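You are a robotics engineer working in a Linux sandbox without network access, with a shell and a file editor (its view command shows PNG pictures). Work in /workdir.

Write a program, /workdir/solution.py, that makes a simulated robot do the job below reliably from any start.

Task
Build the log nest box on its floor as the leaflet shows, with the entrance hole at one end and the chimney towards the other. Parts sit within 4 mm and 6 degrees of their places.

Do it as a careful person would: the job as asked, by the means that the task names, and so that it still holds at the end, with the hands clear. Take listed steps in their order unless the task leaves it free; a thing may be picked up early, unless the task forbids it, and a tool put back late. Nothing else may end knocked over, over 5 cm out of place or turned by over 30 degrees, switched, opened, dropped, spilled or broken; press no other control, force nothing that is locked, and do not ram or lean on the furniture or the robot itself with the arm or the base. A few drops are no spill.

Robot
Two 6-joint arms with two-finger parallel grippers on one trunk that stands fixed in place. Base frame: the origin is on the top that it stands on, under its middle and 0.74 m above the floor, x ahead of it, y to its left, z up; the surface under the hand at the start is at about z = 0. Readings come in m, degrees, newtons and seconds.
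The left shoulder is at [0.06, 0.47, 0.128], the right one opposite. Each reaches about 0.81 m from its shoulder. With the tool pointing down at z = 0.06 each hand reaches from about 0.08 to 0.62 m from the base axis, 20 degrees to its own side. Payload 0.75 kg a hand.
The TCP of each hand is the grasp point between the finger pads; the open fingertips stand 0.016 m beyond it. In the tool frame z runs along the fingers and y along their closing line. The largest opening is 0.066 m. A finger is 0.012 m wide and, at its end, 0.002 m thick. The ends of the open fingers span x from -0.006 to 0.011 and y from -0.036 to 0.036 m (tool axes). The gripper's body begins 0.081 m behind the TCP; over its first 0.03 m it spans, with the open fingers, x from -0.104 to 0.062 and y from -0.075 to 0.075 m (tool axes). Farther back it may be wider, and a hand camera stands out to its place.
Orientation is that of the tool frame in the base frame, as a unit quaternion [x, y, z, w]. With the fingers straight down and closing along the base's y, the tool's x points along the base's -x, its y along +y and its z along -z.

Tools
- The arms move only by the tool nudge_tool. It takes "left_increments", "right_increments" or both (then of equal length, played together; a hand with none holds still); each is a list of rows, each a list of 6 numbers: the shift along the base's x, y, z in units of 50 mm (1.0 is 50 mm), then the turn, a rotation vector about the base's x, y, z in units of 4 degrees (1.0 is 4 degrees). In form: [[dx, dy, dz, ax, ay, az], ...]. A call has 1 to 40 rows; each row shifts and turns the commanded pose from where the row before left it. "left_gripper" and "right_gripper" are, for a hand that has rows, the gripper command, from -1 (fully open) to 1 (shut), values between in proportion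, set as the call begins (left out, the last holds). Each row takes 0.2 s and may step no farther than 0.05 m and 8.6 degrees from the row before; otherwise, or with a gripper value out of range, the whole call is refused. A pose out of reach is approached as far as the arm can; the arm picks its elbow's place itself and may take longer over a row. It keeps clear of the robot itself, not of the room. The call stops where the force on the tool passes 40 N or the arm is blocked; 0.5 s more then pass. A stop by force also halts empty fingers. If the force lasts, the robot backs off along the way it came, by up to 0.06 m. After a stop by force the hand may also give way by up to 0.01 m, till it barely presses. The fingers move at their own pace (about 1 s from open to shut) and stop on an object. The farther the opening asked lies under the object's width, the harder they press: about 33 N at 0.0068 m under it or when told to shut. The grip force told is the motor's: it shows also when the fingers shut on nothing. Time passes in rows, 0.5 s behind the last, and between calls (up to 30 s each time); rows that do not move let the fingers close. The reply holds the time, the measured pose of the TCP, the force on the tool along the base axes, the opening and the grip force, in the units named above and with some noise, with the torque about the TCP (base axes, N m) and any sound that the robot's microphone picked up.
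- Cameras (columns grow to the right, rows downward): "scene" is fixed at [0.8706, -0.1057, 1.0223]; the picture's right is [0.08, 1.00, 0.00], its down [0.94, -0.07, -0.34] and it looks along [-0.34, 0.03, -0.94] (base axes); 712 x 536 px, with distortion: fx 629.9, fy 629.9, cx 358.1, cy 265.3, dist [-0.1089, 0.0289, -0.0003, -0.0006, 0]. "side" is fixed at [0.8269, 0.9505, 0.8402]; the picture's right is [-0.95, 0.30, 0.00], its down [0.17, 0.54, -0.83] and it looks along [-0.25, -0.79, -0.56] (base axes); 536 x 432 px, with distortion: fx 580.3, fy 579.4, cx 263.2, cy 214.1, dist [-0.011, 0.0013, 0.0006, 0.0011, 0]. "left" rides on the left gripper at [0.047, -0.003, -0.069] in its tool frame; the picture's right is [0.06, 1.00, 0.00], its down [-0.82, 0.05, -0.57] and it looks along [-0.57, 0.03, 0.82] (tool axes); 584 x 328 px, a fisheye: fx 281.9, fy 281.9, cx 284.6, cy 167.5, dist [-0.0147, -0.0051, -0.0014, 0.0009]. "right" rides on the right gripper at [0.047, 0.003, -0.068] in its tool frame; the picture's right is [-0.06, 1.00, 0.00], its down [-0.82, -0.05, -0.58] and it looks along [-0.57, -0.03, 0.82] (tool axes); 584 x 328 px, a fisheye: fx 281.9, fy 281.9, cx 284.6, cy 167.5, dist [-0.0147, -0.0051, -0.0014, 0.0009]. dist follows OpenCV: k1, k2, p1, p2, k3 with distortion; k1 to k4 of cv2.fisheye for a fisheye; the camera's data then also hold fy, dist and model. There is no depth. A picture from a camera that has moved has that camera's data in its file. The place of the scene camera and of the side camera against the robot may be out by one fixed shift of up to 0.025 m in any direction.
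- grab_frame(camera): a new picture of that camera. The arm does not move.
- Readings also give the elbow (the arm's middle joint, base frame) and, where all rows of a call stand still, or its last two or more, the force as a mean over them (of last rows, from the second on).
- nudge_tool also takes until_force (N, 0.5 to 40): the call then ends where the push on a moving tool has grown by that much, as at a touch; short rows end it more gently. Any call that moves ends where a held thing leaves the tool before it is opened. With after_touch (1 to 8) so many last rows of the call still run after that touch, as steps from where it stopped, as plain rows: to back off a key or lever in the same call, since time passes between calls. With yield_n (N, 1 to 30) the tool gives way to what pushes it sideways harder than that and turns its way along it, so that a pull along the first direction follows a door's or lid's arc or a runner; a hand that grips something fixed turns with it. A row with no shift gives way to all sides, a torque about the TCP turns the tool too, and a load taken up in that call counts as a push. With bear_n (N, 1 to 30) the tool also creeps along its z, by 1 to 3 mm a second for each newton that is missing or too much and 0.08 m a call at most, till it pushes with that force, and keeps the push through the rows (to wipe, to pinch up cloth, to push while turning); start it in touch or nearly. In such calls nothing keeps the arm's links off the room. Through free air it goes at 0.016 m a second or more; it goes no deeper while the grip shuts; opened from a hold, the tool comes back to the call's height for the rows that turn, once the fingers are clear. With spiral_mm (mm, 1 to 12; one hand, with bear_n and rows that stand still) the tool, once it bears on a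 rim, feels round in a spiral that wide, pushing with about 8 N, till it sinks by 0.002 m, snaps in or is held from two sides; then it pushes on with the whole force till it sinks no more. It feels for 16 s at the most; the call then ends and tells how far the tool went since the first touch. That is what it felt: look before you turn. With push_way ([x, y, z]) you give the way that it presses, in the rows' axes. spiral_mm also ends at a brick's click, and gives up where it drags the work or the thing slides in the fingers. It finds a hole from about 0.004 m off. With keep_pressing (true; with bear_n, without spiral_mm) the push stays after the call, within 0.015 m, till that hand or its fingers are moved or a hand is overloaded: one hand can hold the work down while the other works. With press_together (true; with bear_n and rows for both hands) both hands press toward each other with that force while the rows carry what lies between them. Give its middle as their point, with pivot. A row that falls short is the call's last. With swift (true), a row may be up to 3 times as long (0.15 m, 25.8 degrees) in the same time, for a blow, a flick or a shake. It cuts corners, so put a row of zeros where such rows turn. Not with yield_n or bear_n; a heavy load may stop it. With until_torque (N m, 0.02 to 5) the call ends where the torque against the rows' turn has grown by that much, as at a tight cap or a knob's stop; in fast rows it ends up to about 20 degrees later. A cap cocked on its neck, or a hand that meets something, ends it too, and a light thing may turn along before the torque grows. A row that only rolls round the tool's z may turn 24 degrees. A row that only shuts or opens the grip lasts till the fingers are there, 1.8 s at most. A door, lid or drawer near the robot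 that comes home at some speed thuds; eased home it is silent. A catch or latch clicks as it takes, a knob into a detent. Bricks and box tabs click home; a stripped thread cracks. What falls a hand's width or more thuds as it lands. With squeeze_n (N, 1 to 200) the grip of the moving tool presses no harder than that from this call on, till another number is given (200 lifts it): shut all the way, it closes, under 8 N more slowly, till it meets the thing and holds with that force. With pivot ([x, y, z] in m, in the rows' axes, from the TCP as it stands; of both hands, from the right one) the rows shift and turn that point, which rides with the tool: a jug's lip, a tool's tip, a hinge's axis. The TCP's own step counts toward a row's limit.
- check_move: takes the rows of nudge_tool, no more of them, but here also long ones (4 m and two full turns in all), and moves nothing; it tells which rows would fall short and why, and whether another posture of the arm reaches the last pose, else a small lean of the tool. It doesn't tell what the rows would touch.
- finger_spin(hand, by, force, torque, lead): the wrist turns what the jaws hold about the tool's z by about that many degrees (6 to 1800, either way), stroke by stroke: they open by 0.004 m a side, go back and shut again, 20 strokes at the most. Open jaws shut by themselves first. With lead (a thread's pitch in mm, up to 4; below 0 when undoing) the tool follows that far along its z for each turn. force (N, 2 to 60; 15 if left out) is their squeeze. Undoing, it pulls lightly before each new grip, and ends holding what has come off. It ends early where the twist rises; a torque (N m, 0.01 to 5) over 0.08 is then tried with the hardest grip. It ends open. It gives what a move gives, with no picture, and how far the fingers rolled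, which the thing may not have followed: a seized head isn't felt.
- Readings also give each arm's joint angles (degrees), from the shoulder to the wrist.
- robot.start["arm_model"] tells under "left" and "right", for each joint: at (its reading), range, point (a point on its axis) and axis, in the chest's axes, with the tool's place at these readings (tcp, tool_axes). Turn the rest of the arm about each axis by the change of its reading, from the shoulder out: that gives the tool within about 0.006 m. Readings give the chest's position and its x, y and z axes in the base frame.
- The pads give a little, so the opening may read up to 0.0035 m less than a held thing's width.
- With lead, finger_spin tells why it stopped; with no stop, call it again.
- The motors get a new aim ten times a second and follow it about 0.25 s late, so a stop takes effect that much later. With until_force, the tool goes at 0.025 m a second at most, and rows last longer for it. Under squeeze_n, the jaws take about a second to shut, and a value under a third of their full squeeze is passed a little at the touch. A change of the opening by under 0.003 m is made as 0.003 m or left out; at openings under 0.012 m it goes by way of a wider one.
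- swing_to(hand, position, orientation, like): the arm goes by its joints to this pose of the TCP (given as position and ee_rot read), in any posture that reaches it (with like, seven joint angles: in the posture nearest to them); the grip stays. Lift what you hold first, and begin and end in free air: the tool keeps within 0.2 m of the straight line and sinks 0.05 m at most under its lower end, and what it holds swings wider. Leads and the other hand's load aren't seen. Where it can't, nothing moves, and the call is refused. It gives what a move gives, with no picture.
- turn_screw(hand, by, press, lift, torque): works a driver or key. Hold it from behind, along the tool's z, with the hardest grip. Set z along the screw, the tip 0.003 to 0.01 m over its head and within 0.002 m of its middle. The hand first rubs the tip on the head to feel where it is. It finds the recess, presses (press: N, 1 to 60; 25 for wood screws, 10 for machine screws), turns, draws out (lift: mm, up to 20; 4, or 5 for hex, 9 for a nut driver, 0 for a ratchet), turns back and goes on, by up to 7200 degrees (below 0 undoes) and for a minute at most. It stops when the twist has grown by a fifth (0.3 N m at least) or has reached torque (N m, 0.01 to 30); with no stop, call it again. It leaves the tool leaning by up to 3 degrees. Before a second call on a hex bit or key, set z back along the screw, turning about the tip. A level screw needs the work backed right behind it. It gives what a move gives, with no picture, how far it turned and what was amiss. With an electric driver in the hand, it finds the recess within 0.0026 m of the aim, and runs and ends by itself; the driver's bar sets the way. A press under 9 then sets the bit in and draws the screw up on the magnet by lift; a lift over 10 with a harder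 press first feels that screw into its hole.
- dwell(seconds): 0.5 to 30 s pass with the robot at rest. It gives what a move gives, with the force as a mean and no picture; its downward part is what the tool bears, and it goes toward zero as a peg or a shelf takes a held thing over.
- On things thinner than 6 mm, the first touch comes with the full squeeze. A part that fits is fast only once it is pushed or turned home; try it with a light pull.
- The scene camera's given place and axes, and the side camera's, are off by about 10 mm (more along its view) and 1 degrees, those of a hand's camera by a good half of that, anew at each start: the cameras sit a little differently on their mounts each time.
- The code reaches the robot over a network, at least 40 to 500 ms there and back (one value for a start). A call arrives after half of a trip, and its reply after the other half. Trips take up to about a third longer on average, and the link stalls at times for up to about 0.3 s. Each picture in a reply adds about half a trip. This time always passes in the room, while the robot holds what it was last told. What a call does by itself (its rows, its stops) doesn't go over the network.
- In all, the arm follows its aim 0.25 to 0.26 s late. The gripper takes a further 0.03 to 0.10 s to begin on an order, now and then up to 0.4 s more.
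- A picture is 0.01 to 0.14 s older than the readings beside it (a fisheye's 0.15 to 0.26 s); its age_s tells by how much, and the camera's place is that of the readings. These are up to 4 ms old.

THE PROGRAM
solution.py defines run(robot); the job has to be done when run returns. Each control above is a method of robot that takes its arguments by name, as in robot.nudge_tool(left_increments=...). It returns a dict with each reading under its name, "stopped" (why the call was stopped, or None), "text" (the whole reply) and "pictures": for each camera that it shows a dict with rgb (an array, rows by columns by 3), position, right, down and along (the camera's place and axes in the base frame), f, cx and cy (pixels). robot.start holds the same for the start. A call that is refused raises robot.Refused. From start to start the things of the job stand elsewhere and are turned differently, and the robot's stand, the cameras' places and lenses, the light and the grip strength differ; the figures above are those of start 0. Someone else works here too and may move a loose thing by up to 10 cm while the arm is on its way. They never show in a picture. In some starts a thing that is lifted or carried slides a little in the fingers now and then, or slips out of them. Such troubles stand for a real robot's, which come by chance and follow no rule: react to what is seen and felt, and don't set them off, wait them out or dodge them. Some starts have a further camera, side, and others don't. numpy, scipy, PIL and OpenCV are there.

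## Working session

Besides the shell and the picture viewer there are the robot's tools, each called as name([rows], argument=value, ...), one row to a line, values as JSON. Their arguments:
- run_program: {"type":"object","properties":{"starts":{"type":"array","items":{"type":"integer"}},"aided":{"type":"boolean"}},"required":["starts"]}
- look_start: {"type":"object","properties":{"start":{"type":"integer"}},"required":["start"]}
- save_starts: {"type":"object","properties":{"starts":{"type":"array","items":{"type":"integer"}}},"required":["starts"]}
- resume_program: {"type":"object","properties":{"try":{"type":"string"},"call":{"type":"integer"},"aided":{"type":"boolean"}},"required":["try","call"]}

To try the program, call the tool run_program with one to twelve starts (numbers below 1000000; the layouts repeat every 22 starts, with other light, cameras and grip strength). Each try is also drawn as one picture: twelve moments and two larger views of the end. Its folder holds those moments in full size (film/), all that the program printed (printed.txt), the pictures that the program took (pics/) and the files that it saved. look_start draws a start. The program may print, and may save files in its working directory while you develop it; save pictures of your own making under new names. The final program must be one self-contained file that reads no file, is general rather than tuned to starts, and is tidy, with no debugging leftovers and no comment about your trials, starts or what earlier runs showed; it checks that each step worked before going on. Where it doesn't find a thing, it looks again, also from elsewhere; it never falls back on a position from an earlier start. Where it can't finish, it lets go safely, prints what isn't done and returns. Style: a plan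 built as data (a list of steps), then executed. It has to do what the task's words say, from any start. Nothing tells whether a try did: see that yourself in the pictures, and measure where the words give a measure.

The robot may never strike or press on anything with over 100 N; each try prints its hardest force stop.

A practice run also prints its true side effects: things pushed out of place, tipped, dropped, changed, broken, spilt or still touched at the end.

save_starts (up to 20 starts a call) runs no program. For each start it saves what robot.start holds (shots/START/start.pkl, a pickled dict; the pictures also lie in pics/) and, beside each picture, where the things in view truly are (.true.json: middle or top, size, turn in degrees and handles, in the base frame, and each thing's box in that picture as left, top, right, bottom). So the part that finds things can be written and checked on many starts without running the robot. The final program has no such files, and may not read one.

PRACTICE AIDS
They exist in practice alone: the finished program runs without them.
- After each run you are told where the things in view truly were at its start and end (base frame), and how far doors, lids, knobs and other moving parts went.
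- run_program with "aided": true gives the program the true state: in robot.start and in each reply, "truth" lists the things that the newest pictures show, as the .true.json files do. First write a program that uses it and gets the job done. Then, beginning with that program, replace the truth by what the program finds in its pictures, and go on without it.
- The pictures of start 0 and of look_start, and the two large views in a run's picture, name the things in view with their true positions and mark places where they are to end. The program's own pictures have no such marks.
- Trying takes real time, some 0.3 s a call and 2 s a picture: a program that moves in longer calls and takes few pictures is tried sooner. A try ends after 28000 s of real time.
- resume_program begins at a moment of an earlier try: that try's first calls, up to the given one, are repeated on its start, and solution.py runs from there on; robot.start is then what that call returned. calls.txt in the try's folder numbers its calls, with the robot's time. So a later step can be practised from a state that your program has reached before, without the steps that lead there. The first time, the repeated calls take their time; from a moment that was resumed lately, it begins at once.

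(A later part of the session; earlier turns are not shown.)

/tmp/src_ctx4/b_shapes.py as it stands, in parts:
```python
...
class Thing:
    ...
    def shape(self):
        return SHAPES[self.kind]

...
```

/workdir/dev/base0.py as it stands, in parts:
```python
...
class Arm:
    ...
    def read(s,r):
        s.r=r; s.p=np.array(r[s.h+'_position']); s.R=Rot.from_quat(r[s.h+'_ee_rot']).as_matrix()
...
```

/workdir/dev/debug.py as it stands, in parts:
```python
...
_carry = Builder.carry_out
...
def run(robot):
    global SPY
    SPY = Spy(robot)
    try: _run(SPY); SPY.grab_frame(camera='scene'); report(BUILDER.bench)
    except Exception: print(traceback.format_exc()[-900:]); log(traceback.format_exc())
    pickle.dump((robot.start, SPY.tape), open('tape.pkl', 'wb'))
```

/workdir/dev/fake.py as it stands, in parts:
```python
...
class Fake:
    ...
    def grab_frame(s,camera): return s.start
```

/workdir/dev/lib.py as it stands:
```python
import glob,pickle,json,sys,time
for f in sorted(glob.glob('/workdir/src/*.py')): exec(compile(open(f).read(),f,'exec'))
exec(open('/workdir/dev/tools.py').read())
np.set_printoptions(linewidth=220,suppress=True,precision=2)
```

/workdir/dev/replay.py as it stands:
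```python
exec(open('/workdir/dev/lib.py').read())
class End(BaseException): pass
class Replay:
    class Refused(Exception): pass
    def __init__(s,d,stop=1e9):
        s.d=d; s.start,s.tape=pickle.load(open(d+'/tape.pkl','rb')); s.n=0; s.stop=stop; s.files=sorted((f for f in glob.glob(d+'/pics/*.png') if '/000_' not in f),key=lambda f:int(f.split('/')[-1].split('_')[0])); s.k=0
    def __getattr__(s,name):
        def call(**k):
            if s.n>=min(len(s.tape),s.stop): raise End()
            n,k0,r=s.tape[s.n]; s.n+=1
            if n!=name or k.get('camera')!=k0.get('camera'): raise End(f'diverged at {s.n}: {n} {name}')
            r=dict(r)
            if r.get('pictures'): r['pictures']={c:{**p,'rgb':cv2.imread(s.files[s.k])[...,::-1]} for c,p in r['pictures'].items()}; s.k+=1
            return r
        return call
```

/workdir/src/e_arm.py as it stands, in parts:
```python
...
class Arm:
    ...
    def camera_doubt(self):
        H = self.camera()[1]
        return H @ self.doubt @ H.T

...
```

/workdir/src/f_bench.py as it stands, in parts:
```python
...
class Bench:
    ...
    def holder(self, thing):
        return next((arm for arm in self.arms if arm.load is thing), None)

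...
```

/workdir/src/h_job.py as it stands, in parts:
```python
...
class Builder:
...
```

```bash
cd /workdir; ls runs | tail -5; grep -v "  move\|look \|opening" runs/012_start0/log.txt | cut -c1-170 | grep -v "> take\|> set_in\|> watch\|> park\|> let_go\|glance scene$" | head -150
```

```text
011_start5
012_start0
012_start12
012_start20
012_start3
[3 10s] > calibrate left
[15 56s] > calibrate right
[27 91s] === STEP 2 log [-56.   0.  30.]
[57 152s] LOWER log [-0.1 -1.1 10.7 -0.1 -0.9 12.5] -> [ 1.6 -0.5  1.4  1.6  0.1  3.2]
[59 152s] misfit log [1.3 2.1]
[63 155s] misfit log [0.5 2.8]
[63 155s] === END False cpu 8
[64 155s] === STEP 2 log [-56.   0.  30.]
[82 193s] LOWER log [ 1.2 -0.7 13.4  1.2 -0.7 13.9] -> [ 0.5 -0.9  1.2  0.5 -1.1  0.4]
[84 193s] misfit log [0.6 0.8]
[88 197s] misfit log [0.4 0.7]
[88 197s] === END True cpu 5
[89 197s]    truth log [-57.   1.  30.] 0 est err [ 0.6 -0.6  0.4  0.3  0.3 -0. ]
[90 197s] === STEP 2 log [56. -0. 30.]
[107 228s] LOWER log [ 1.5 -2.4 13.4  1.5 -2.  13.7] -> [ 2.2 -0.6  3.3  2.2 -1.1  2.3]
[109 228s] misfit log [1.9 3.1]
[113 231s] misfit log [0.6 0.8]
[113 231s] === END True cpu 5
[114 231s]    truth log [56.  1. 30.] 0 est err [ 0.  -0.5  0.3  0.4 -0.1 -0.5]
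[115 231s] === STEP 3 log [ 0. 56. 42.]
[131 258s] LOWER log [-1.4 -1.2 15.3 -1.4 -1.3 14.7] -> [-0.4 -0.6  0.4 -0.5  0.1  1.8]
[133 258s] misfit log [0.6 0.4]
[137 262s] misfit log [ 0.4 -0.1]
[137 262s] === END True cpu 4
[138 262s]    truth log [ 0. 56. 42.] 0 est err [ 0.1  0.2  0.2 -0.4 -0.3  0.2]
[139 262s] === STEP 3 log [  0. -56.  42.]
[172 333s] LOWER log [-1.   2.1 14.4 -1.   1.3 14.5] -> [-0.   0.9  3.  -0.   1.3  4.2]
[174 333s] misfit log [0.8 5.3]
[178 340s] LOWER log [ 0.2  0.8 13.7  0.2  1.5 14.7] -> [-0.8  1.9  4.7 -0.8  1.3  5.4]
[180 340s] misfit log [1.1 6. ]
[187 349s] LOWER log [-0.9  3.3 15.  -0.9  2.7 14.9] -> [-0.6  1.   4.6 -0.6  1.   5.1]
[189 349s] misfit log [1.1 5.8]
[196 358s] LOWER log [-0.5 -0.3 10.  -0.5  0.3 10.1] -> [0.3 0.8 4.3 0.3 0.7 5.2]
[198 358s] misfit log [1.4 5.3]
[205 367s] LOWER log [-0.8  0.9 12.9 -0.8  1.6 13.3] -> [ 1.   0.1  0.   0.9 -0.   2. ]
[207 367s] misfit log [0.6 1.9]
[211 371s] misfit log [0.3 1. ]
[211 371s] === END True cpu 17
[212 371s]    truth log [ -1. -55.  42.] 0 est err [ 1.2 -0.7  0.2 -2.5  0.8 -0. ]
[213 371s] === STEP 4 log [-56.   0.  54.]
[230 409s] LOWER log [ 0.2 -0.8 11.6  0.2 -1.3 12.9] -> [ 0.5 -0.5  1.   0.5 -0.1  1.3]
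[232 409s] misfit log [0.3 0.5]
[236 413s] misfit log [0.8 1.7]
[236 413s] === END True cpu 5
[237 413s]    truth log [-56.   1.  54.] 0 est err [0.3 0.1 0.9 0.8 0.2 0.2]
[238 413s] === STEP 4 log [56. -0. 54.]
[254 446s] LOWER log [ 1.1 -1.1 13.6  1.1 -0.8 14.5] -> [ 0.6 -0.6  1.7  0.6 -0.7  0.7]
[256 446s] misfit log [0.4 0.8]
[260 450s] misfit log [0.6 2.2]
[260 450s] === END True cpu 7
[261 450s]    truth log [56.  1. 54.] 0 est err [-0.1  0.1  1.1  1.1  0.2  0. ]
[262 450s] misfit log [0.6 2.2]
[262 450s] === STEP 5 log [ 0. 56. 66.]
[279 478s] LOWER log [-1.9 -0.5 15.8 -2.  -0.8 13.2] -> [-0.9 -0.8  0.2 -0.9 -0.4  0.1]
[281 478s] misfit log [ 1.2 -0. ]
[285 482s] misfit log [ 0.1 -0.2]
[285 482s] === END True cpu 4
[286 482s]    truth log [-1. 56. 66.] 0 est err [ 1.2  0.2  0.1 -0.8  0.  -0.2]
[287 482s] === STEP 5 log [  0. -56.  66.]
[319 562s] LOWER log [ 0.7 -1.6 13.5  0.7 -1.1 13.7] -> [ 0.1 -0.6  0.9  0.1 -1.1 -0.1]
[321 562s] misfit log [0.6 1. ]
[325 566s] misfit log [0.9 0.3]
[325 566s] === END True cpu 12
[326 566s]    truth log [  0. -55.  66.] 0 est err [0.1 0.  0.1 0.4 0.2 0.4]
[327 566s] === STEP 6 log [-56.   0.  78.]
[344 602s] LOWER log [ 0.5 -0.2 11.6  0.5  0.1 12. ] -> [-0.6  0.7  0.2 -0.6  0.1  1.1]
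[346 602s] misfit log [0.6 0.8]
[350 607s] misfit log [0.3 0.2]
[350 607s] === END True cpu 7
[351 607s]    truth log [-56.   0.  78.] 0 est err [ 0.3  0.5 -0.   0.2  0.3 -0.1]
[352 607s] === STEP 6 log [56. -0. 78.]
[367 634s] LOWER log [ 0.6  1.1 14.1  0.6  1.8 13. ] -> [-1.   0.7  0.9 -1.   0.2  1. ]
[369 634s] misfit log [0.6 0.4]
[373 639s] misfit log [0.8 0.3]
[373 639s] === END True cpu 7
[374 639s]    truth log [55. -1. 78.] 0 est err [ 0.6 -0.  -0.2  0.5  0.7  0.6]
[375 639s] === STEP 7 log [ 0. 56. 90.]
[391 669s] LOWER log [-0.2  0.8 13.6 -0.2  0.5 11.8] -> [-0.2 -1.7  1.  -0.2 -1.6  0.8]
[393 669s] misfit log [1.1 0.2]
[397 674s] misfit log [1.3 0.5]
[397 674s] === END True cpu 6
[398 674s]    truth log [-2. 55. 90.] 0 est err [ 2.7 -0.6  0.3 -0.   0.2 -0.4]
[399 674s] === STEP 7 log [  0. -56.  90.]
[399 674s] > clear_away entrance gable
[407 693s] > put_down left 
[411 702s] LOWER entrance gable [-2.8 -1.6 13.3 -2.8 -1.8 10.8] -> [-0.7 -0.8 -0.2 -0.7 -0.3 -0.7]
[414 705s] === END False cpu 4
[415 705s] === STEP 7 log [  0. -56.  90.]
[432 741s] LOWER log [-0.6  0.3 16.1 -0.6  0.6 15.1] -> [-0.2 -0.1 -0.1 -0.2  0.3  0.4]
[434 741s] misfit log [ 0.6 -0.4]
[438 746s] misfit log [ 0.8 -0.4]
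[438 746s] === END True cpu 9
[439 746s]    truth log [ -2. -56.  90.] 0 est err [ 1.2 -0.4 -0.7  1.   0.3 -0.3]
[440 746s] === STEP 8 entrance gable [-56.   0.  90.]
[457 784s] LOWER entrance gable [ 0.  -1.7 15.6  0.  -1.2 14.6] -> [-0.6  1.   0.8 -0.6  0.4  1. ]
[459 784s] misfit entrance gable [0.2 1.1]
[463 789s] misfit entrance gable [0.3 1.2]
[463 789s] === END True cpu 7
[464 789s]    truth entrance gable [-58.   0.  90.] 0 est err [1.1 0.2 0.2 0.2 0.  0.2]
[465 789s] === STEP 8 plain gable [56.  0. 90.]
[482 822s] LOWER plain gable [ 1.5 -0.7 12.6  1.5 -1.  14.9] -> [ 0.2 -1.3  1.   0.2 -1.2  0.7]
[484 822s] misfit plain gable [0.6 0.9]
[488 827s] misfit plain gable [ 0.7 -0.1]
[488 827s] === END True cpu 7
[489 827s]    truth plain gable [55.  0. 90.] 0 est err [ 0.2  0.4 -0.7 -0.1  0.   0.4]
[490 827s] === STEP 9 ridge pole [  0.    0.  157.5]
[526 916s] LOWER ridge pole [ 0.8  2.9 23.1  0.8  3.  23. ] -> [-0.7  0.1  8.1 -0.7  0.3  8.8]
[528 916s] misfit ridge pole [ 1.1 14.6]
[538 932s] LOWER ridge pole [ 1.8  0.9 24.1  1.7  1.6 18.3] -> [-0.3 -0.2 11.  -0.4  0.   5.6]
[540 932s] misfit ridge pole [ 1.  15.4]
[550 948s] LOWER ridge pole [ 2.5  2.7 22.1  2.5  2.6 19.9] -> [-1.9 -0.1  9.2 -1.9  0.1  6.8]
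[552 948s] misfit ridge pole [ 2.1 15.2]
[559 961s] LOWER ridge pole [ 2.5  2.5 22.9  2.5  2.8 19.7] -> [-0.6 -0.7  3.9 -0.7 -0.6  2. ]
[561 961s] misfit ridge pole [1. 5.]
[565 971s] LOWER ridge pole [ 2.5  2.  25.2  2.4  2.4 20.2] -> [-1.4 -0.2 10.3 -1.5 -0.1  5.5]
[567 971s] misfit ridge pole [ 2.6 15.5]
[574 985s] LOWER ridge pole [ 2.7  2.4 23.2  2.7  2.5 19.7] -> [-0.8 -0.2  4.1 -0.8 -0.4  1.6]
[576 985s] misfit ridge pole [0.2 6. ]
[577 989s] TROUBLE the ridge pole does not go down into its place
[577 989s] > recover
[580 996s] === STEP 9 ridge pole [  0.    0.  157.5]
[588 1014s] LOWER ridge pole [ 1.6  1.6 22.3  1.5  1.5 20.4] -> [-0.2 -0.6  2.4 -0.2 -0.6  2.5]
[590 1014s] misfit ridge pole [1.1 1.7]
[594 1020s] misfit ridge pole [ 1.2 -0.1]
[594 1020s] === END True cpu 11
[595 1020s]    truth ridge pole [ -2.   2. 157.] 0 est err [ 2.7 -0.5 -0.3  3.5  0.5 -0.3]
[596 1020s] === STEP 10 roof [  0.   0. 106.]
[619 1076s] LOWER roof [ 1.3 -0.3 24.8  1.3  0.  23.3] -> [-0.4  1.6  2.8 -0.4  1.2  1.3]
[621 1076s] misfit roof [1.3 3. ]
[625 1082s] misfit roof [4.2 0.6]
[625 1082s] === END False cpu 14
[626 1082s] === STEP 10 roof [  0.   0. 106.]
[643 1122s] LOWER roof [ 1.9 -0.8 20.9  1.8 -1.2 17.8] -> [ 0.1 -2.2  1.6  0.1 -2.   0.1]
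[645 1122s] misfit roof [2.5 0.7]
[649 1128s] misfit roof [3.3 0.4]
[649 1128s] === END False cpu 9
[650 1128s] === STEP 10 roof [  0.   0. 106.]
[665 1150s] LOWER roof [ 1.   0.9 21.4  1.   0.2 18.8] -> [-0.5 -0.3  1.8 -0.5 -0.4  1. ]
[667 1150s] misfit roof [1.2 1.5]
[671 1156s] misfit roof [2.9 0.2]
[671 1156s] === END True cpu 8
[673 1156s] misfit roof [2.9 0.2]
[673 1156s] === STEP 11 chimney [ 40.2   0.  217.6]
[689 1192s] LOWER chimney [ 3.5  3.9 24.9  3.5  3.9 21.8] -> [-0.4 -1.   0.1 -0.4 -1.4  0.3]
[691 1192s] misfit chimney [0.7 0. ]
[695 1196s] misfit chimney [0.8 0.2]
[695 1196s] === END True cpu 7
[697 1196s] misfit roof [2.1 1.1]
[700 1208s]    truth floor [0. 0. 0.] 0 est err [0. 0. 0. 0. 0. 0.]
[700 1208s]    truth log [-1. 56. 42.] 0 est err [ 1.   1.2 -1.1 -0.1 -0.2 -0.2]
```

View /workdir/runs/012_start0/film.png

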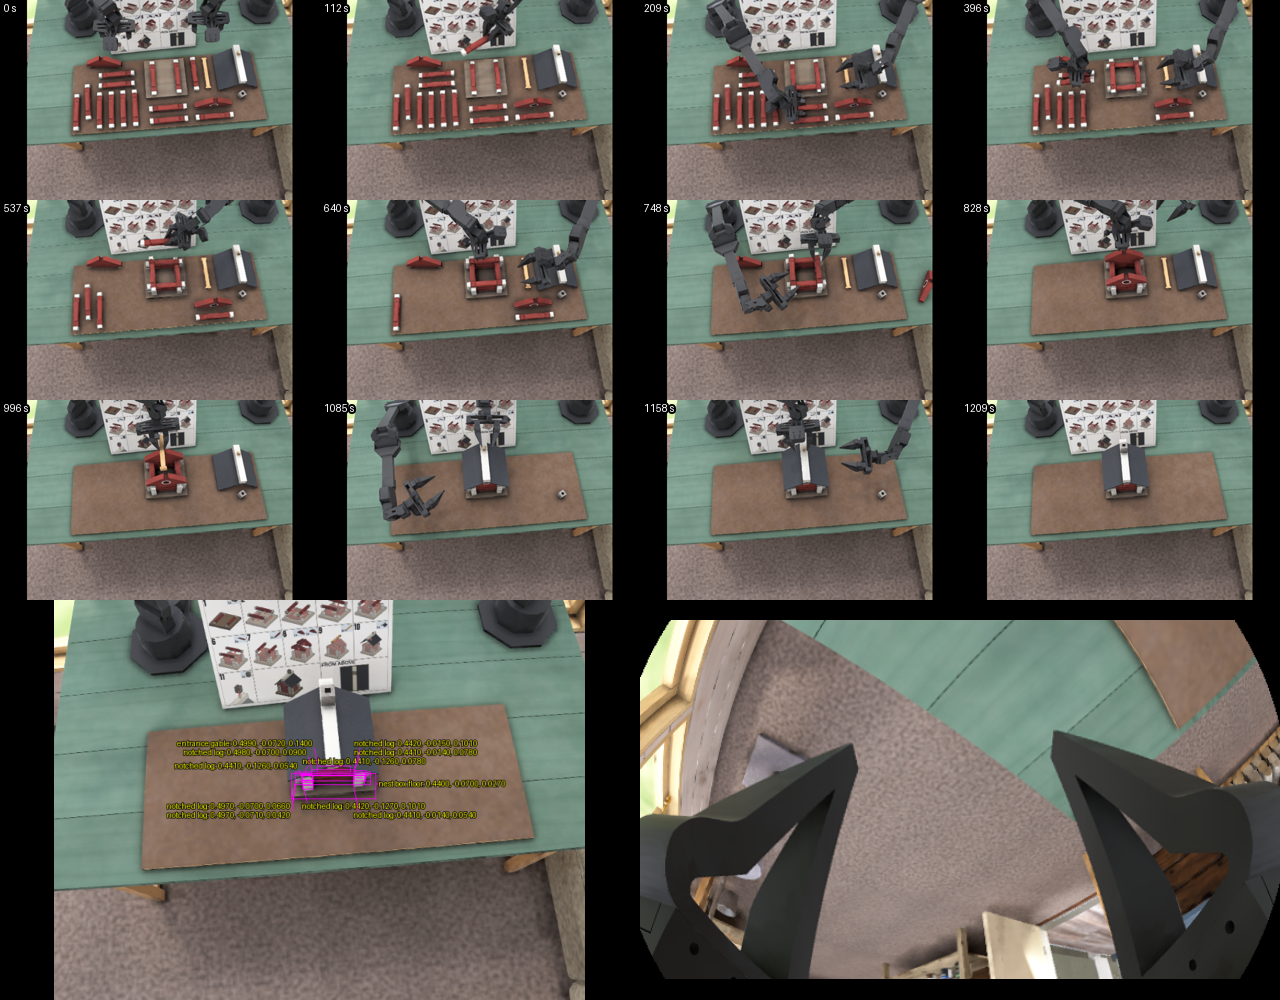

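```bash
cd /workdir; grep -n "TROUBLE" runs/012_start3/log.txt | head -2; awk '/TROUBLE/{c++} c<2' runs/012_start3/log.txt | tail -32 | cut -c1-200; echo; grep -v "  move\|look \|opening" runs/012_start12/log.txt | cut -c1-170 | grep -v "> take\|> set_in\|> watch\|> park\|> let_go\|glance scene$" | sed -n '25,75p'
```

```text
113:[97 239s] TROUBLE the fingers met something on their way to the log
160:[133 310s] TROUBLE the fingers met something on their way to the log
[107 266s]   opening r 0.0 -> 21.0
[108 269s]   move r 1 [ 0. -5.  0.  0.  0.  0.] err [ 0.03 -0.21 -0.09  0.19  0.01 -0.03]
[109 269s] look  r 295/365 d[-0.3 -0.1  0.3  0.1 -0.   0. ] load 135/136 g[-0.1  0.   0.5 -0.  -0.3 -0.1] MOVED log [ 0.  -5.  -0.   0.  -0.   0.2] 0.3s
[109 269s] > set_in right log 
[109 269s] > watch right  
[110 276s]   move l 1 [-74.5  46.2 -15.9 -67.7 -37.8  96.3] err [ 0.1   0.21  0.43 -0.42 -0.39  0.32]
[111 280s]   move r 3 [ 16.8 -11.8  17.   -2.9  -2.   18.1] err [-0.32  0.1  -0.11 -0.03 -0.11 -0.11]
[113 280s] look  r 380/438 d[-0.2  0.3  0.4  0.1 -0.  -0.1] load 183/227 g[-2.2 -0.   0.6  0.4  0.2 -0.1] l 455/631 d[ 0.5 -0.3 -0.4  0.  -0.1 -0.1] 0.5s
[114 283s]   move r 1 [ 0.   2.7  0.   0.7  0.6 -0.6] err [-0.1  -0.24  0.11  0.14 -0.14 -0.13]
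[116 283s] look  r 331/361 d[ 0.4 -0.1 -0.2  0.  -0.  -0. ] load 159/211 g[-0.2 -0.1  0.   0.6  0.1 -0.1] l 303/487 d[-0.1  0.  -0.  -0.   0.   0. ] 0.5s
[117 287s]   move r 2 [ 0.   1.8  0.   0.1 -0.  -0.1] err [-0.22 -0.3   0.08  0.26 -0.25 -0.42]
[117 287s] LOWER log [ 1.7  1.2 14.2  1.7  1.1 14.2] -> [ 1.4 -0.3  1.9  1.4  0.  -0.3]
[119 287s] look  r 312/359 d[ 0.2  0.1  0.   0.1 -0.  -0. ] load 142/175 g[ 0.6 -0.1 -0.3  0.3 -0.4  0.3] l 308/438 d[-0.1 -0.1  0.   0.   0.   0. ] 0.5s
[119 287s] misfit log [0.8 1.1]
[119 287s] > let_go right
[120 290s]   opening r 32.0 -> 31.9
[121 292s]   move r 1 [ 0.  -6.2  0.   0.   0.   0. ] err [-0.06  0.2  -0.07  0.19  0.18 -0.13]
[123 292s] look  r 460/524 d[-0.5 -0.1 -0.2 -0.1 -0.  -0. ] l 346/473 d[ 0.1 -0.   0.1  0.   0.   0. ] 0.5s
[123 292s] misfit log [ 0.9 -0. ]
[123 292s] === END True cpu 5
[124 292s]    truth log [-1. 55. 42.] 0 est err [ 0.2  0.5 -0.1  0.7  0.   0.2]
[125 292s] glance scene
[125 292s] === STEP 3 log [  0. -56.  42.]
[125 292s] > take right log  
[126 299s]   move r 2 [ -15.3   27.2  -34.3   27.1  -18.4 -123.9] err [-0.39  0.13  0.08 -0.01 -0.22 -0.39]
[127 299s] look  r 273/302 d[-0.   0.1  0.5 -0.1  0.  -0. ] 0.2s
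[128 302s]   move r 1 [ 0.4  2.2  0.  -0.2  0.3  0.8] err [ 0.28  0.17 -0.53 -0.22  0.27  0.17]
[129 303s]   move r 1 [ 0.   0.   0.  -1.2  0.1  1.1] err [-0.02  0.02 -0.82 -0.2   0.74  0.5 ]
[130 305s]   move r 1 [ 0.  -0.9  2.8  0.9 -2.6 -1.3] err [ 0.03  0.16 -0.48  0.13  0.41 -0.06]
[131 305s] look  r 318/359 d[ 0.1 -0.  -0.3  0.1  0.  -0. ] 0.2s
[132 308s]   move r 2 [ 0.   2.1  0.  -0.6  0.   0.4] err [-0.12 -0.47 -0.09  0.02  0.22  0.08]
[133 310s]   move r 2 [ 0.   0.5  0.   0.5 -0.1 -0.5] err [-0.09 -0.6   0.23  0.06 -0.11 -0.18]

[142 295s] misfit log [1.1 0.4]
[146 301s] misfit log [0.7 0.6]
[146 301s] === END True cpu 6
[147 301s]    truth log [  1. -56.  42.] 0 est err [-0.5  0.1  0.3  0.7 -0.3  0.5]
[148 301s] === STEP 4 log [-56.   0.  54.]
[164 336s] LOWER log [-1.   1.5 13.8 -1.   1.9 11.9] -> [-0.9  2.7  5.5 -0.9  2.2  4.2]
[166 336s] misfit log [2.5 5.3]
[173 348s] LOWER log [ 0.4 -0.2 11.   0.4  0.2 10.8] -> [-0.5  1.8  4.2 -0.5  1.1  4. ]
[175 348s] misfit log [1.3 4.3]
[179 357s] LOWER log [-1.5  2.8 17.3 -1.5  3.5 15.9] -> [-0.3 -0.3 -0.5 -0.3 -0.4  0.1]
[181 357s] misfit log [ 0.6 -0.2]
[185 362s] misfit log [0.6 0. ]
[185 362s] === END True cpu 10
[186 362s]    truth log [-56.  -2.  54.] 0 est err [ 0.2  1.3  0.  -0.  -1.3  0.4]
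[187 362s] === STEP 4 log [56. -0. 54.]
[204 397s] LOWER log [-0.8  0.2 10.8 -0.8  0.9 10.3] -> [-0.6  2.1  5.2 -0.6  1.5  5.4]
[206 397s] misfit log [4.2 5.6]
[213 410s] LOWER log [-1.5  2.2 10.8 -1.5  1.3 12. ] -> [-1.   1.1 -0.7 -1.1  1.2  2.1]
[215 410s] misfit log [2.4 1.2]
[219 415s] misfit log [0.6 2.6]
[219 415s] === END False cpu 10
[220 415s] misfit log [4.9 0.2]
[220 415s] === STEP 2 log [-56.   0.  30.]
[220 415s] > clear_away log
[229 431s] > put_down right 
[233 443s] LOWER log [-1.9 -0.2 10.9 -1.9 -0.1  8.1] -> [-3.1 -1.3  0.9 -3.2 -1.3 -0.5]
[236 446s] === END False cpu 2
[237 446s] === STEP 2 log [-56.   0.  30.]
[237 446s] > clear_away log
[247 464s] > put_down right 
[251 477s] LOWER log [ 0.6 -2.8 10.2  0.6 -2.9 10.5] -> [ 0.1 -1.   0.7  0.1 -1.   0.3]
[254 481s] === END False cpu 3
[255 481s] === STEP 2 log [-56.   0.  30.]
[255 481s] > clear_away log
[264 497s] > put_down right 
[268 508s] LOWER log [ 2.4  0.6 10.8  2.4  0.5 12. ] -> [ 2.9 -0.4  3.4  2.9  0.8  3.7]
[271 512s] === END False cpu 3
[272 512s] === STEP 2 log [-56.   0.  30.]
[272 512s] > clear_away log
[280 526s] > put_down right 
[284 538s] LOWER log [-3.9 -2.4 14.3 -4.  -1.9  9.7] -> [-0.1  0.1  0.9 -0.1 -0.  -0.2]
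[287 542s] === END False cpu 2
[288 542s] === STEP 2 log [-56.   0.  30.]
[304 573s] LOWER log [ 0.6 -0.7 11.9  0.6 -0.5 12.4] -> [ 0.2 -1.   4.   0.2 -1.4  3.7]
[306 573s] misfit log [0.9 4.2]
[313 584s] LOWER log [ 1.7 -1.8 13.3  1.7 -1.5 13.9] -> [-0.8 -0.5  0.8 -0.8 -0.6 -0.6]
[315 584s] misfit log [0.4 0.4]
[319 590s] misfit log [0.2 0.3]
[319 590s] === END True cpu 6
[320 590s]    truth log [-56.  -1.  30.] 0 est err [-0.   1.   0.2  0.1 -1.1 -0.2]
[321 590s] === STEP 3 log [ 0. 56. 42.]
```

```bash
cd /workdir; grep "^\[\(19[89]\|2[01][0-9]\|220\) " runs/012_start12/log.txt | cut -c1-250; ls runs/012_start12/ov | sed -n '70,90p' | tr '\n' ' '; grep "^\[\(8[5-9]\|9[0-9]\) " runs/012_start3/log.txt | cut -c1-200;  grep "^\[\(7[5-9]\|8[0-9]\|9[0-9]\) " runs/012_start20/log.txt | cut -c1-200 | tail -22
```

```text
[198 388s]   move r 2 [ 23.7  23.8 -44.2   0.2  22.9  24.1] err [ 0.16 -0.6   1.39 -0.11 -0.87  0.21]
[200 388s] look  r 300/350 d[ 0.6 -0.1  0.4 -0.2 -0.1  0.1] load 142/161 g[-0.6 -0.  -0.   0.1  0.2 -0.1] l 320/389 d[-0.2  0.2 -0.3  0.   0.  -0. ] 1.1s
[201 392s]   move r 1 [ 0.   2.6  0.  -0.5 -0.3 -0.1] err [-0.03  0.17  0.18 -0.01 -0.19 -0.37]
[203 392s] look  r 294/377 d[-0.1 -0.1  0.1 -0.2 -0.  -0. ] load 121/158 g[ 0.1 -0.  -0.2  0.1  0.1  0. ] l 308/374 d[ 0.  -0.1  0.   0.   0.   0. ] POOR log 9/44 w0.18 1.1s
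[204 397s]   move r 2 [ 0.   1.3  0.  -0.  -0.1  0.4] err [-0.09 -0.54 -0.34 -0.07  0.16  0.23]
[204 397s] LOWER log [-0.8  0.2 10.8 -0.8  0.9 10.3] -> [-0.6  2.1  5.2 -0.6  1.5  5.4]
[206 397s] look  r 266/374 d[ 0.1  0.1  0.  -0.  -0.   0. ] load 102/145 g[-3.1  0.  -0.4 -0.1 -0.1 -0.1] l 308/365 d[-0.  -0.1  0.   0.   0.   0. ] POOR log 12/44 w0.26 1.1s
[206 397s] misfit log [4.2 5.6]
[207 402s]   move r 1 [ 0.  -1.4  0.   0.   0.   0. ] err [-0.11  0.21 -0.55 -0.06  0.37 -0.08]
[209 402s] look  r 294/355 d[-0.1 -0.1  0.3  0.   0.   0. ] load 128/153 g[-0.4  0.   0.2 -0.2 -0.2  0. ] l 331/387 d[ 0.   0.1 -0.  -0.  -0.   0. ] POOR log 9/33 w0.28 1.0s
[210 405s]   move r 1 [ 0.   0.7  0.  -0.3  1.3  0.1] err [-0.03  0.16  0.01 -0.15 -0.31  0.35]
[212 405s] look  r 278/350 d[ 0.1 -0.1 -0.1 -0.   0.   0. ] load 121/158 g[ 0.2 -0.   0.1 -0.1  0.1  0. ] l 332/386 d[ 0.   0.1  0.1 -0.  -0.   0. ] 0.6s
[213 410s]   move r 2 [ 0.   1.4  0.   0.1  0.3 -0.4] err [-0.07 -0.05 -0.34  0.11  0.   -0.21]
[213 410s] LOWER log [-1.5  2.2 10.8 -1.5  1.3 12. ] -> [-1.   1.1 -0.7 -1.1  1.2  2.1]
[215 410s] look  r 283/386 d[ 0.1  0.2  0.1 -0.  -0.  -0. ] load 108/152 g[-0.1  0.  -0.3 -0.2 -1.3 -0.1] l 317/371 d[-0.1 -0.1  0.1 -0.  -0.  -0. ] 0.6s
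[215 410s] misfit log [2.4 1.2]
[215 410s] > let_go right
[216 413s]   opening r 32.0 -> 31.9
[217 415s]   move r 1 [ 0. -6.  0.  0.  0.  0.] err [-0.07 -0.38 -0.02  0.12 -0.02 -0.04]
[219 415s] look  r 317/381 d[-0.   0.2 -0.2  0.2  0.   0. ] l 354/400 d[ 0.  -0.1  0.1 -0.   0.  -0. ] MOVED log [-1.1 -2.9  0.5 -1.1 -0.3 -0. ] 0.5s
[219 415s] misfit log [0.6 2.6]
[219 415s] === END False cpu 10
[220 415s] glance scene
[220 415s] misfit log [4.9 0.2]
[220 415s] === STEP 2 log [-56.   0.  30.]
[220 415s] > clear_away log
[220 415s] > take right log  
0231_69.jpg 0236_70.jpg 0239_71.jpg 0241_72.jpg 0247_73.jpg 0249_74.jpg 0254_75.jpg 0257_76.jpg 0259_77.jpg 0264_78.jpg 0266_79.jpg 0271_80.jpg 0274_81.jpg 0276_82.jpg 0280_83.jpg 0282_84.jpg 0287_85.jpg 0290_86.jpg 0292_87.jpg 0296_88.jpg 0300_89.jpg [85 220s] look  l 191/248 d[-0.1 -0.3 -0.2  0.  -0.  -0. ] load 108/171 g[-0.7 -0.  -1.2  0.  -1.  -0.1] r 349/426 d[0.1 0.4 0.1 0.  0.  0. ] 0.4s
[85 220s] misfit log [0.1 2.3]
[85 220s] > let_go left
[86 223s]   opening l 32.0 -> 31.9
[87 225s]   move l 1 [ 0.  -5.2  0.   0.   0.   0. ] err [ 0.    0.15 -0.22  0.13  0.08 -0.01]
[89 225s] look  l 399/475 d[-0.3  0.1  0.  -0.   0.   0. ] r 414/513 d[-0.1 -0.1 -0.1  0.  -0.   0. ] MOVED log [-4.9 -9.9  0.  -0.  -0.   2.4] 0.8s
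[89 225s] misfit log [0.2 0.1]
[89 225s] === END True cpu 9
[90 225s]    truth log [56.  0. 30.] 0 est err [ 0.1  0.2 -0.2 -0.2  0.1  0.1]
[91 225s] glance scene
[91 225s] === STEP 3 log [ 0. 56. 42.]
[91 225s] > take right log  
[92 231s]   move r 1 [  8.1  21.8 -28.2 -18.7 -40.2  25.3] err [-0.09  0.19 -0.13 -0.01  0.62  0.04]
[93 231s] look  r 271/315 d[ 0.   0.1  0.5  0.  -0.1 -0.1] MOVED log [ 5.3  9.5 -0.   0.  -0.  -2.4] 0.3s
[94 234s]   move r 1 [ 1.   4.9 -5.1 -3.   0.7  5.3] err [-0.02 -0.54  1.22  0.46 -0.37 -0.26]
[95 234s] look  r 310/350 d[ 0.1 -0.1 -0.4  0.  -0.   0. ] 0.2s
[96 237s]   move r 2 [ 0.   2.1  0.  -0.2 -0.7 -0.1] err [-0.06 -0.49  0.06 -0.08 -0.35 -0.48]
[97 239s]   move r 2 [0.  0.5 0.  0.3 0.3 0.2] err [-0.06 -0.24 -0.46  0.05  0.19  0.18]
[97 239s] TROUBLE the fingers met something on their way to the log
[97 239s] > recover
[98 241s]   move r 1 [ -1.4 -12.   14.8   1.9  -2.1  -3.1] err [ 0.01  0.12 -0.07 -0.33 -0.61  0.13]
[98 241s] > park left 
[99 248s]   move l 1 [ 91.2 -50.7  29.   27.   39.3 127.3] err [ 0.12 -0.02 -0.03 -0.09 -0.22 -0.05]
[99 248s] > park right 
[77 181s] LOWER log [-1.4  0.5 15.5 -1.4  0.8 14. ] -> [-1.6  0.5  4.  -1.6  0.7  4.5]
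[79 181s] look  r 365/419 d[-0.2  0.   0.3  0.   0.  -0. ] load 150/171 g[ 0.6 -0.  -0.3  0.2 -0.2  0.1] l 413/504 d[ 0.3 -0.1 -0.1  0.  -0.1  0.1] 0.5s
[79 181s] misfit log [1.2 4. ]
[80 184s]   move r 1 [ 0.  -1.5  0.   0.   0.   0. ] err [ 0.11  0.27 -0.6  -0.1   0.62  0.13]
[82 184s] look  r 375/422 d[-0.1 -0.2 -0.6 -0.1  0.   0. ] load 155/185 g[-0.3  0.1  0.1 -0.4 -0.2  0. ] l 403/510 d[ 0.   0.1 -0.   0.   0.   0. ] 0.5s
[83 186s]   move r 1 [0.  0.5 0.  0.2 0.1 0.1] err [ 0.11  0.1  -0.23 -0.01  0.21  0.09]
[85 186s] look  r 373/416 d[ 0.2  0.   0.6  0.1 -0.1 -0. ] load 164/191 g[-0.6 -0.   0.3 -0.1  0.2  0.1] l 417/517 d[-0.1 -0.  -0.2  0.  -0.   0. ] 0.5s
[86 190s]   move r 2 [ 0.   1.6  0.  -0.2  0.1  0.2] err [ 0.14 -0.62 -0.18 -0.17 -0.07  0.45]
[86 190s] LOWER log [-2.3  1.6 13.7 -2.3  1.7 12.9] -> [-1.9  1.1  4.5 -1.9  0.7  5.4]
[88 190s] look  r 332/385 d[-0.1  0.2  0.   0.  -0.   0. ] load 143/176 g[ 1.3 -0.  -0.5  0.2 -0.4 -0.2] l 422/519 d[-0.  -0.1 -0.   0.  -0.  -0. ] 0.5s
[88 190s] misfit log [1.4 4.3]
[89 193s]   move r 1 [ 0.  -1.5  0.   0.   0.   0. ] err [ 0.1   0.14 -0.34 -0.09  0.34  0.08]
[91 193s] look  r 389/436 d[ 0.1 -0.  -0.1 -0.  -0.  -0. ] load 171/186 g[-0.6 -0.   0.2  0.1 -0.2 -0.1] l 420/524 d[-0.  -0.1 -0.1 -0.   0.  -0. ] 0.5s
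[92 195s]   move r 1 [ 0.   0.5  0.   0.3  0.1 -0.2] err [ 0.1  -0.04 -0.04  0.07 -0.17  0.21]
[94 195s] look  r 377/430 d[ 0.1  0.1  0.8  0.1 -0.  -0. ] load 156/186 g[-1.4 -0.   0.6  0.1  0.1 -0. ] l 415/513 d[-0.1 -0.1 -0.2 -0.  -0.   0. ] 0.5s
[95 199s]   move r 2 [ 0.   1.6  0.  -0.5  0.4  0. ] err [ 0.11 -0.17 -0.22 -0.03  0.28  0.  ]
[95 199s] LOWER log [-3.6  2.2 14.1 -3.6  1.5 12.6] -> [-1.  -0.6  0.2 -1.  -0.2  1.9]
[97 199s] look  r 330/386 d[ 0.  -0.  -0.6 -0.  -0.1 -0. ] load 147/182 g[ 0.9  0.  -0.5  0.2 -0.7  0.2] l 406/509 d[ 0.  -0.   0.1 -0.   0.  -0. ] 0.6s
[97 199s] misfit log [0.8 0.4]
[97 199s] > let_go right
[98 201s]   opening r 32.0 -> 31.8
[99 203s]   move r 1 [ 0.  -6.2  0.   0.   0.   0. ] err [-0.03 -0.31 -0.07 -0.11  0.32  0.13]
```

```bash
cd /workdir; cat > dev/ov.py <<'E'
import sys,glob,cv2,numpy as np
d=sys.argv[1]; ims=[]; z=[a for a in sys.argv[2:] if a.startswith('z')]
for n in [a for a in sys.argv[2:] if not a.startswith('z')]:
    f=sorted(glob.glob(f'{d}/ov/{int(n):04d}_*'))[-1]; im=cv2.imread(f)
    for k in range(0,im.shape[1],584):
        t=im[:,k:k+584].copy()
        if z: t=cv2.resize(t,None,fx=1.5,fy=1.5,interpolation=cv2.INTER_CUBIC)
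        cv2.putText(t,n,(5,20),0,.7,(0,255,255),2); ims.append(t)
nc=2 if z else 3
while len(ims)%nc: ims.append(ims[0]*0)
cv2.imwrite('v/a.png',np.vstack([np.hstack(ims[i:i+nc]) for i in range(0,len(ims),nc)]))
E
grep "^\[\(5[12][0-9]\|53[0-9]\|540\) " runs/012_start0/log.txt | cut -c1-230; python3 dev/ov.py runs/012_start0 528 594 z
```

```text
[510 874s] look  r 328/383 d[-0.  -0.4  0.5  0.2 -0.1 -0. ] l 321/369 d[ 0.   0.3 -0.  -0.1  0.  -0. ] load 213/239 g[-0.8 -0.1 -0.3  0.4  0.8  0.1] POOR log 0/17 w0.17 1.8s
[511 878s]   move r 1 [ 0.6  0.8 -1.9 -1.5  1.1  1. ] err [ 0.01  0.11 -0.18 -0.09  0.12 -0.06]
[512 881s]   move r 2 [ 0.   2.9  0.  -0.   0.1  0.1] err [-0.1  -0.1   0.09 -0.04 -0.15  0.04]
[513 882s]   opening r 0.0 -> 14.7
[514 883s]   opening l 36.0 -> 35.9
[515 885s]   move l 1 [ 0.  -5.9  0.   0.   0.   0. ] err [-0.06  0.34 -0.12  0.02  0.36 -0.01]
[515 885s] > park left 
[516 891s]   move l 1 [ 91.  -34.8  43.2  17.4   9.5 143.1] err [-0.17 -0.01 -0.39  0.02  0.07 -0.46]
[517 891s] look  r 241/290 d[-0.   0.1  0.1  0.  -0.  -0. ] load 87/109 g[ 0.5  0.  -1.1 -0.   4.1 -0.4] 0.5s
[517 891s] > set_in right ridge pole 
[517 891s] > watch right  
[518 897s]   move l 1 [-60.4  27.5  -2.4 -80.6 -19.9 -80. ] err [ 0.09 -0.07 -0.08  0.06  0.03  0.12]
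[520 908s]   move r 3 [  13.4    4.1    0.6  -61.9    0.6 -242.2] err [-0.   -0.08  0.74 -0.05 -0.07 -0.15]
[522 908s] look  r 315/381 d[ 0.2 -0.2 -0.1 -0.1 -0.1 -0.1] load 124/177 g[-2.  -0.1  2.2  0.2 -1.8 -0. ] l 353/441 d[ 0.6  0.6  0.8 -0.3  0.1  0. ] 1.8s
[523 912s]   move r 1 [ 0.   2.1  0.  -0.4 -0.7  0.3] err [-0.07 -0.03 -0.16  0.01  0.1   0.32]
[525 912s] look  r 267/321 d[ 0.3 -0.2  0.  -0.  -0.  -0. ] load 109/169 g[ 0.2 -0.1  0.1  0.2 -0.3 -0.1] l 323/411 d[-0.1  0.1 -0.1  0.  -0.   0. ] 0.9s
[526 916s]   move r 2 [ 0.   2.6  0.   0.1 -0.2  0.1] err [ 0.12 -0.83 -0.16 -0.56  0.07  0.18]
[526 916s] LOWER ridge pole [ 0.8  2.9 23.1  0.8  3.  23. ] -> [-0.7  0.1  8.1 -0.7  0.3  8.8]
[528 916s] look  r 263/319 d[-0.1 -0.2  0.2  0.   0.1  0. ] load 101/145 g[ 1.2  0.1 -1.1  0.2  5.7  0.3] l 292/387 d[-0.   0.2 -0.2 -0.  -0.  -0. ] 0.9s
[528 916s] misfit ridge pole [ 1.1 14.6]
[529 920s]   move r 1 [ 0.  -2.4  0.   0.   0.   0. ] err [ 0.11 -0.2  -0.31  0.1   0.27 -0.27]
[531 920s] look  r 293/353 d[ 0.1  0.1 -0.2 -0.   0.  -0. ] load 96/159 g[ 0.6 -0.1  0.3  0.2  0.4  0. ] l 311/426 d[ 0.   0.   0.1  0.   0.  -0. ] POOR log 5/19 w0.29 POOR log 5/16 w0.35 1.7s
[532 924s]   move r 1 [-1.7  2.8 -4.7  6.1  4.  -5.4] err [ 0.2  -0.02  0.36 -0.08  0.01  0.22]
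[534 924s] look  r 220/282 d[-0.1  0.1  0.1 -0.   0.  -0. ] load 108/168 g[-1.1  0.4  0.1 -0.   0.6  0.3] l 309/404 d[ 0.1 -0.  -0.1 -0.   0.   0. ] 1.6s
[535 927s]   move r 1 [ 0.   0.   0.  -0.9 -0.6  0.1] err [-0.03  0.1  -0.12  0.13 -0.14 -0.08]
[537 927s] look  r 234/296 d[ 0.  0.  0. -0. -0.  0.] load 113/169 g[ 0.  -0.4 -0.3  0.3  0.4 -0.2] l 312/404 d[ 0. -0. -0. -0.  0.  0.] 1.0s
[538 932s]   move r 2 [ 0.   2.5  0.  -0.2  0.1  0.4] err [ 0.05 -0.92 -0.04 -0.39 -0.23  0.12]
[538 932s] LOWER ridge pole [ 1.8  0.9 24.1  1.7  1.6 18.3] -> [-0.3 -0.2 11.  -0.4  0.   5.6]
[540 932s] look  r 216/277 d[ 0.1  0.   0.3 -0.   0.  -0. ] load 95/146 g[ 2.1 -0.1 -0.8 -0.1  3.5  0. ] l 287/393 d[-0.1 -0.  -0.2 -0.   0.   0. ] POOR log 8/23 w0.35 1.9s
[540 932s] misfit ridge pole [ 1.  15.4]
```

View /workdir/v/a.png

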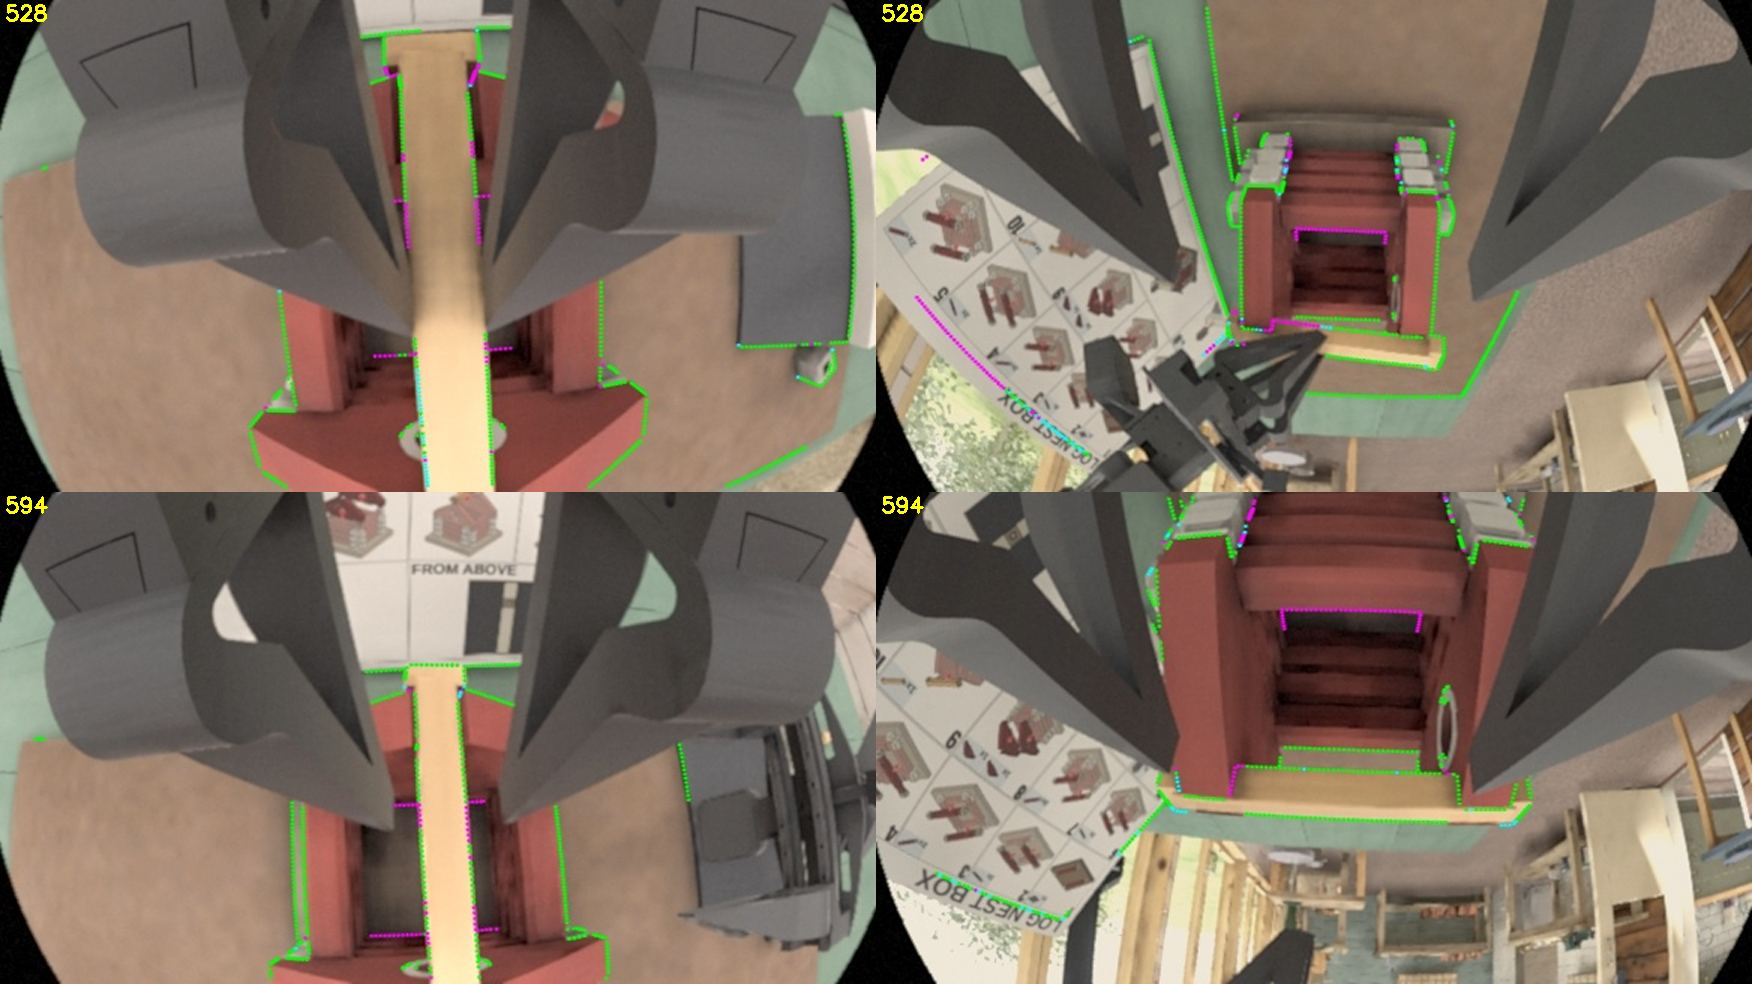

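```bash
cd /workdir; cat > dev/snap.py <<'E'
# replay a run and dump the state before/after each look: snap.py RUNDIR
exec(open('/workdir/dev/replay.py').read())
d=sys.argv[1]; r=Replay(d); out=[]
_adjust=Bench.adjust
def adjust(self,views):
    pre=[(t.kind,t.T,t.doubt,t in self.built,getattr(self.holder(t),'side',None)) for t in self.things]
    arms={a.side:dict(q=a.q,error=a.error.copy(),doubt=a.doubt.copy(),mount=a.mount,grip=a.grip,width=a.width,T=v.T,cd=a.camera_doubt(),screens=v.screens,riding=v.riding,balance=self.balance[a.side]) for a,v in views.items()}
    sup=_adjust(self,views)
    tr=[]
    for k in range(len(views)): tr+=r.tape[r.n-1-k][2].get('truth') or []
    for k,(a,v) in enumerate(views.items()):
        arms[a.side].update(post=v.T,file=r.files[r.k-len(views)+k],pic={x:y for x,y in r.tape[r.n-len(views)+k][2]['pictures'].get(a.side,{}).items()})
        arms[a.side]['screens']=[(t.kind,t.T) for t in v.screens]; arms[a.side]['riding']=[(t.kind,t.T) for t in v.riding]
    out.append(dict(n=r.n,pre=pre,post=[t.T for t in self.things],arms=arms,truth=tr))
    return sup
Bench.adjust=adjust
try: run(r)
except End as e: print('end',e)
print(d,r.n,len(r.tape),len(out)); pickle.dump(out,open(d+'/snap.pkl','wb'))
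E
export OMP_NUM_THREADS=1 OPENBLAS_NUM_THREADS=1; cp -r src /tmp/src_012; (python3 dev/snap.py runs/012_start0 > /tmp/a.txt 2>&1 &  python3 dev/snap.py runs/012_start12 > /tmp/b.txt 2>&1; wait); tail -n 3 /tmp/a.txt; tail -n 3 /tmp/b.txt
```

```text
end diverged at 90: grab_frame nudge_tool
runs/012_start0 90 700 28
end diverged at 67: grab_frame nudge_tool
runs/012_start12 67 677 21
```

```bash
cd /workdir; python3 - <<'E'
p='dev/snap.py'; s=open(p).read()
s=s.replace("try: run(r)","""_carry=Builder.carry_out
def carry(self,step):
    _carry(self,step)
    if step in self.done and r.start.get('truth'): r.grab_frame(camera='scene')
Builder.carry_out=carry
try: run(r)""")
open(p,'w').write(s)
E
export OMP_NUM_THREADS=1 OPENBLAS_NUM_THREADS=1; (python3 dev/snap.py runs/012_start0 > /tmp/a.txt 2>&1 &  python3 dev/snap.py runs/012_start12 > /tmp/b.txt 2>&1; wait); tail -n 3 /tmp/a.txt; tail -n 3 /tmp/b.txt; python3 - <<'E'
import pickle
s=pickle.load(open('/workdir/runs/012_start0/snap.pkl','rb'))
print(s[-30]['n'],[t for t in s[-30]['truth']][:3]); print({t['name'] for x in s for t in x['truth']})
E
```

```text
Stage 9: the ridge pole does not go down into its place.
left 0
runs/012_start0 699 700 202
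Stage 4: the log is not where it was.
left 16
runs/012_start12 676 677 198
594 [{'name': 'nest box floor', 'centre': [0.44, -0.07, 0.027], 'size': [0.188, 0.188, 0.03], 'yaw': 90.0, 'tilt': 0, 'foot_top_z': [0.012, 0.042]}, {'name': 'notched log', 'centre': [0.441, -0.126, 0.054], 'size': [0.166, 0.022, 0.023], 'yaw': 180.0, 'tilt': 0, 'foot_top_z': [0.042, 0.066]}, {'name': 'notched log', 'centre': [0.441, -0.126, 0.078], 'size': [0.166, 0.022, 0.023], 'yaw': 180.0, 'tilt': 0, 'foot_top_z': [0.066, 0.089]}]
{'entrance gable', 'ridge pole', 'notched log', 'nest box floor', 'plain gable'}
```

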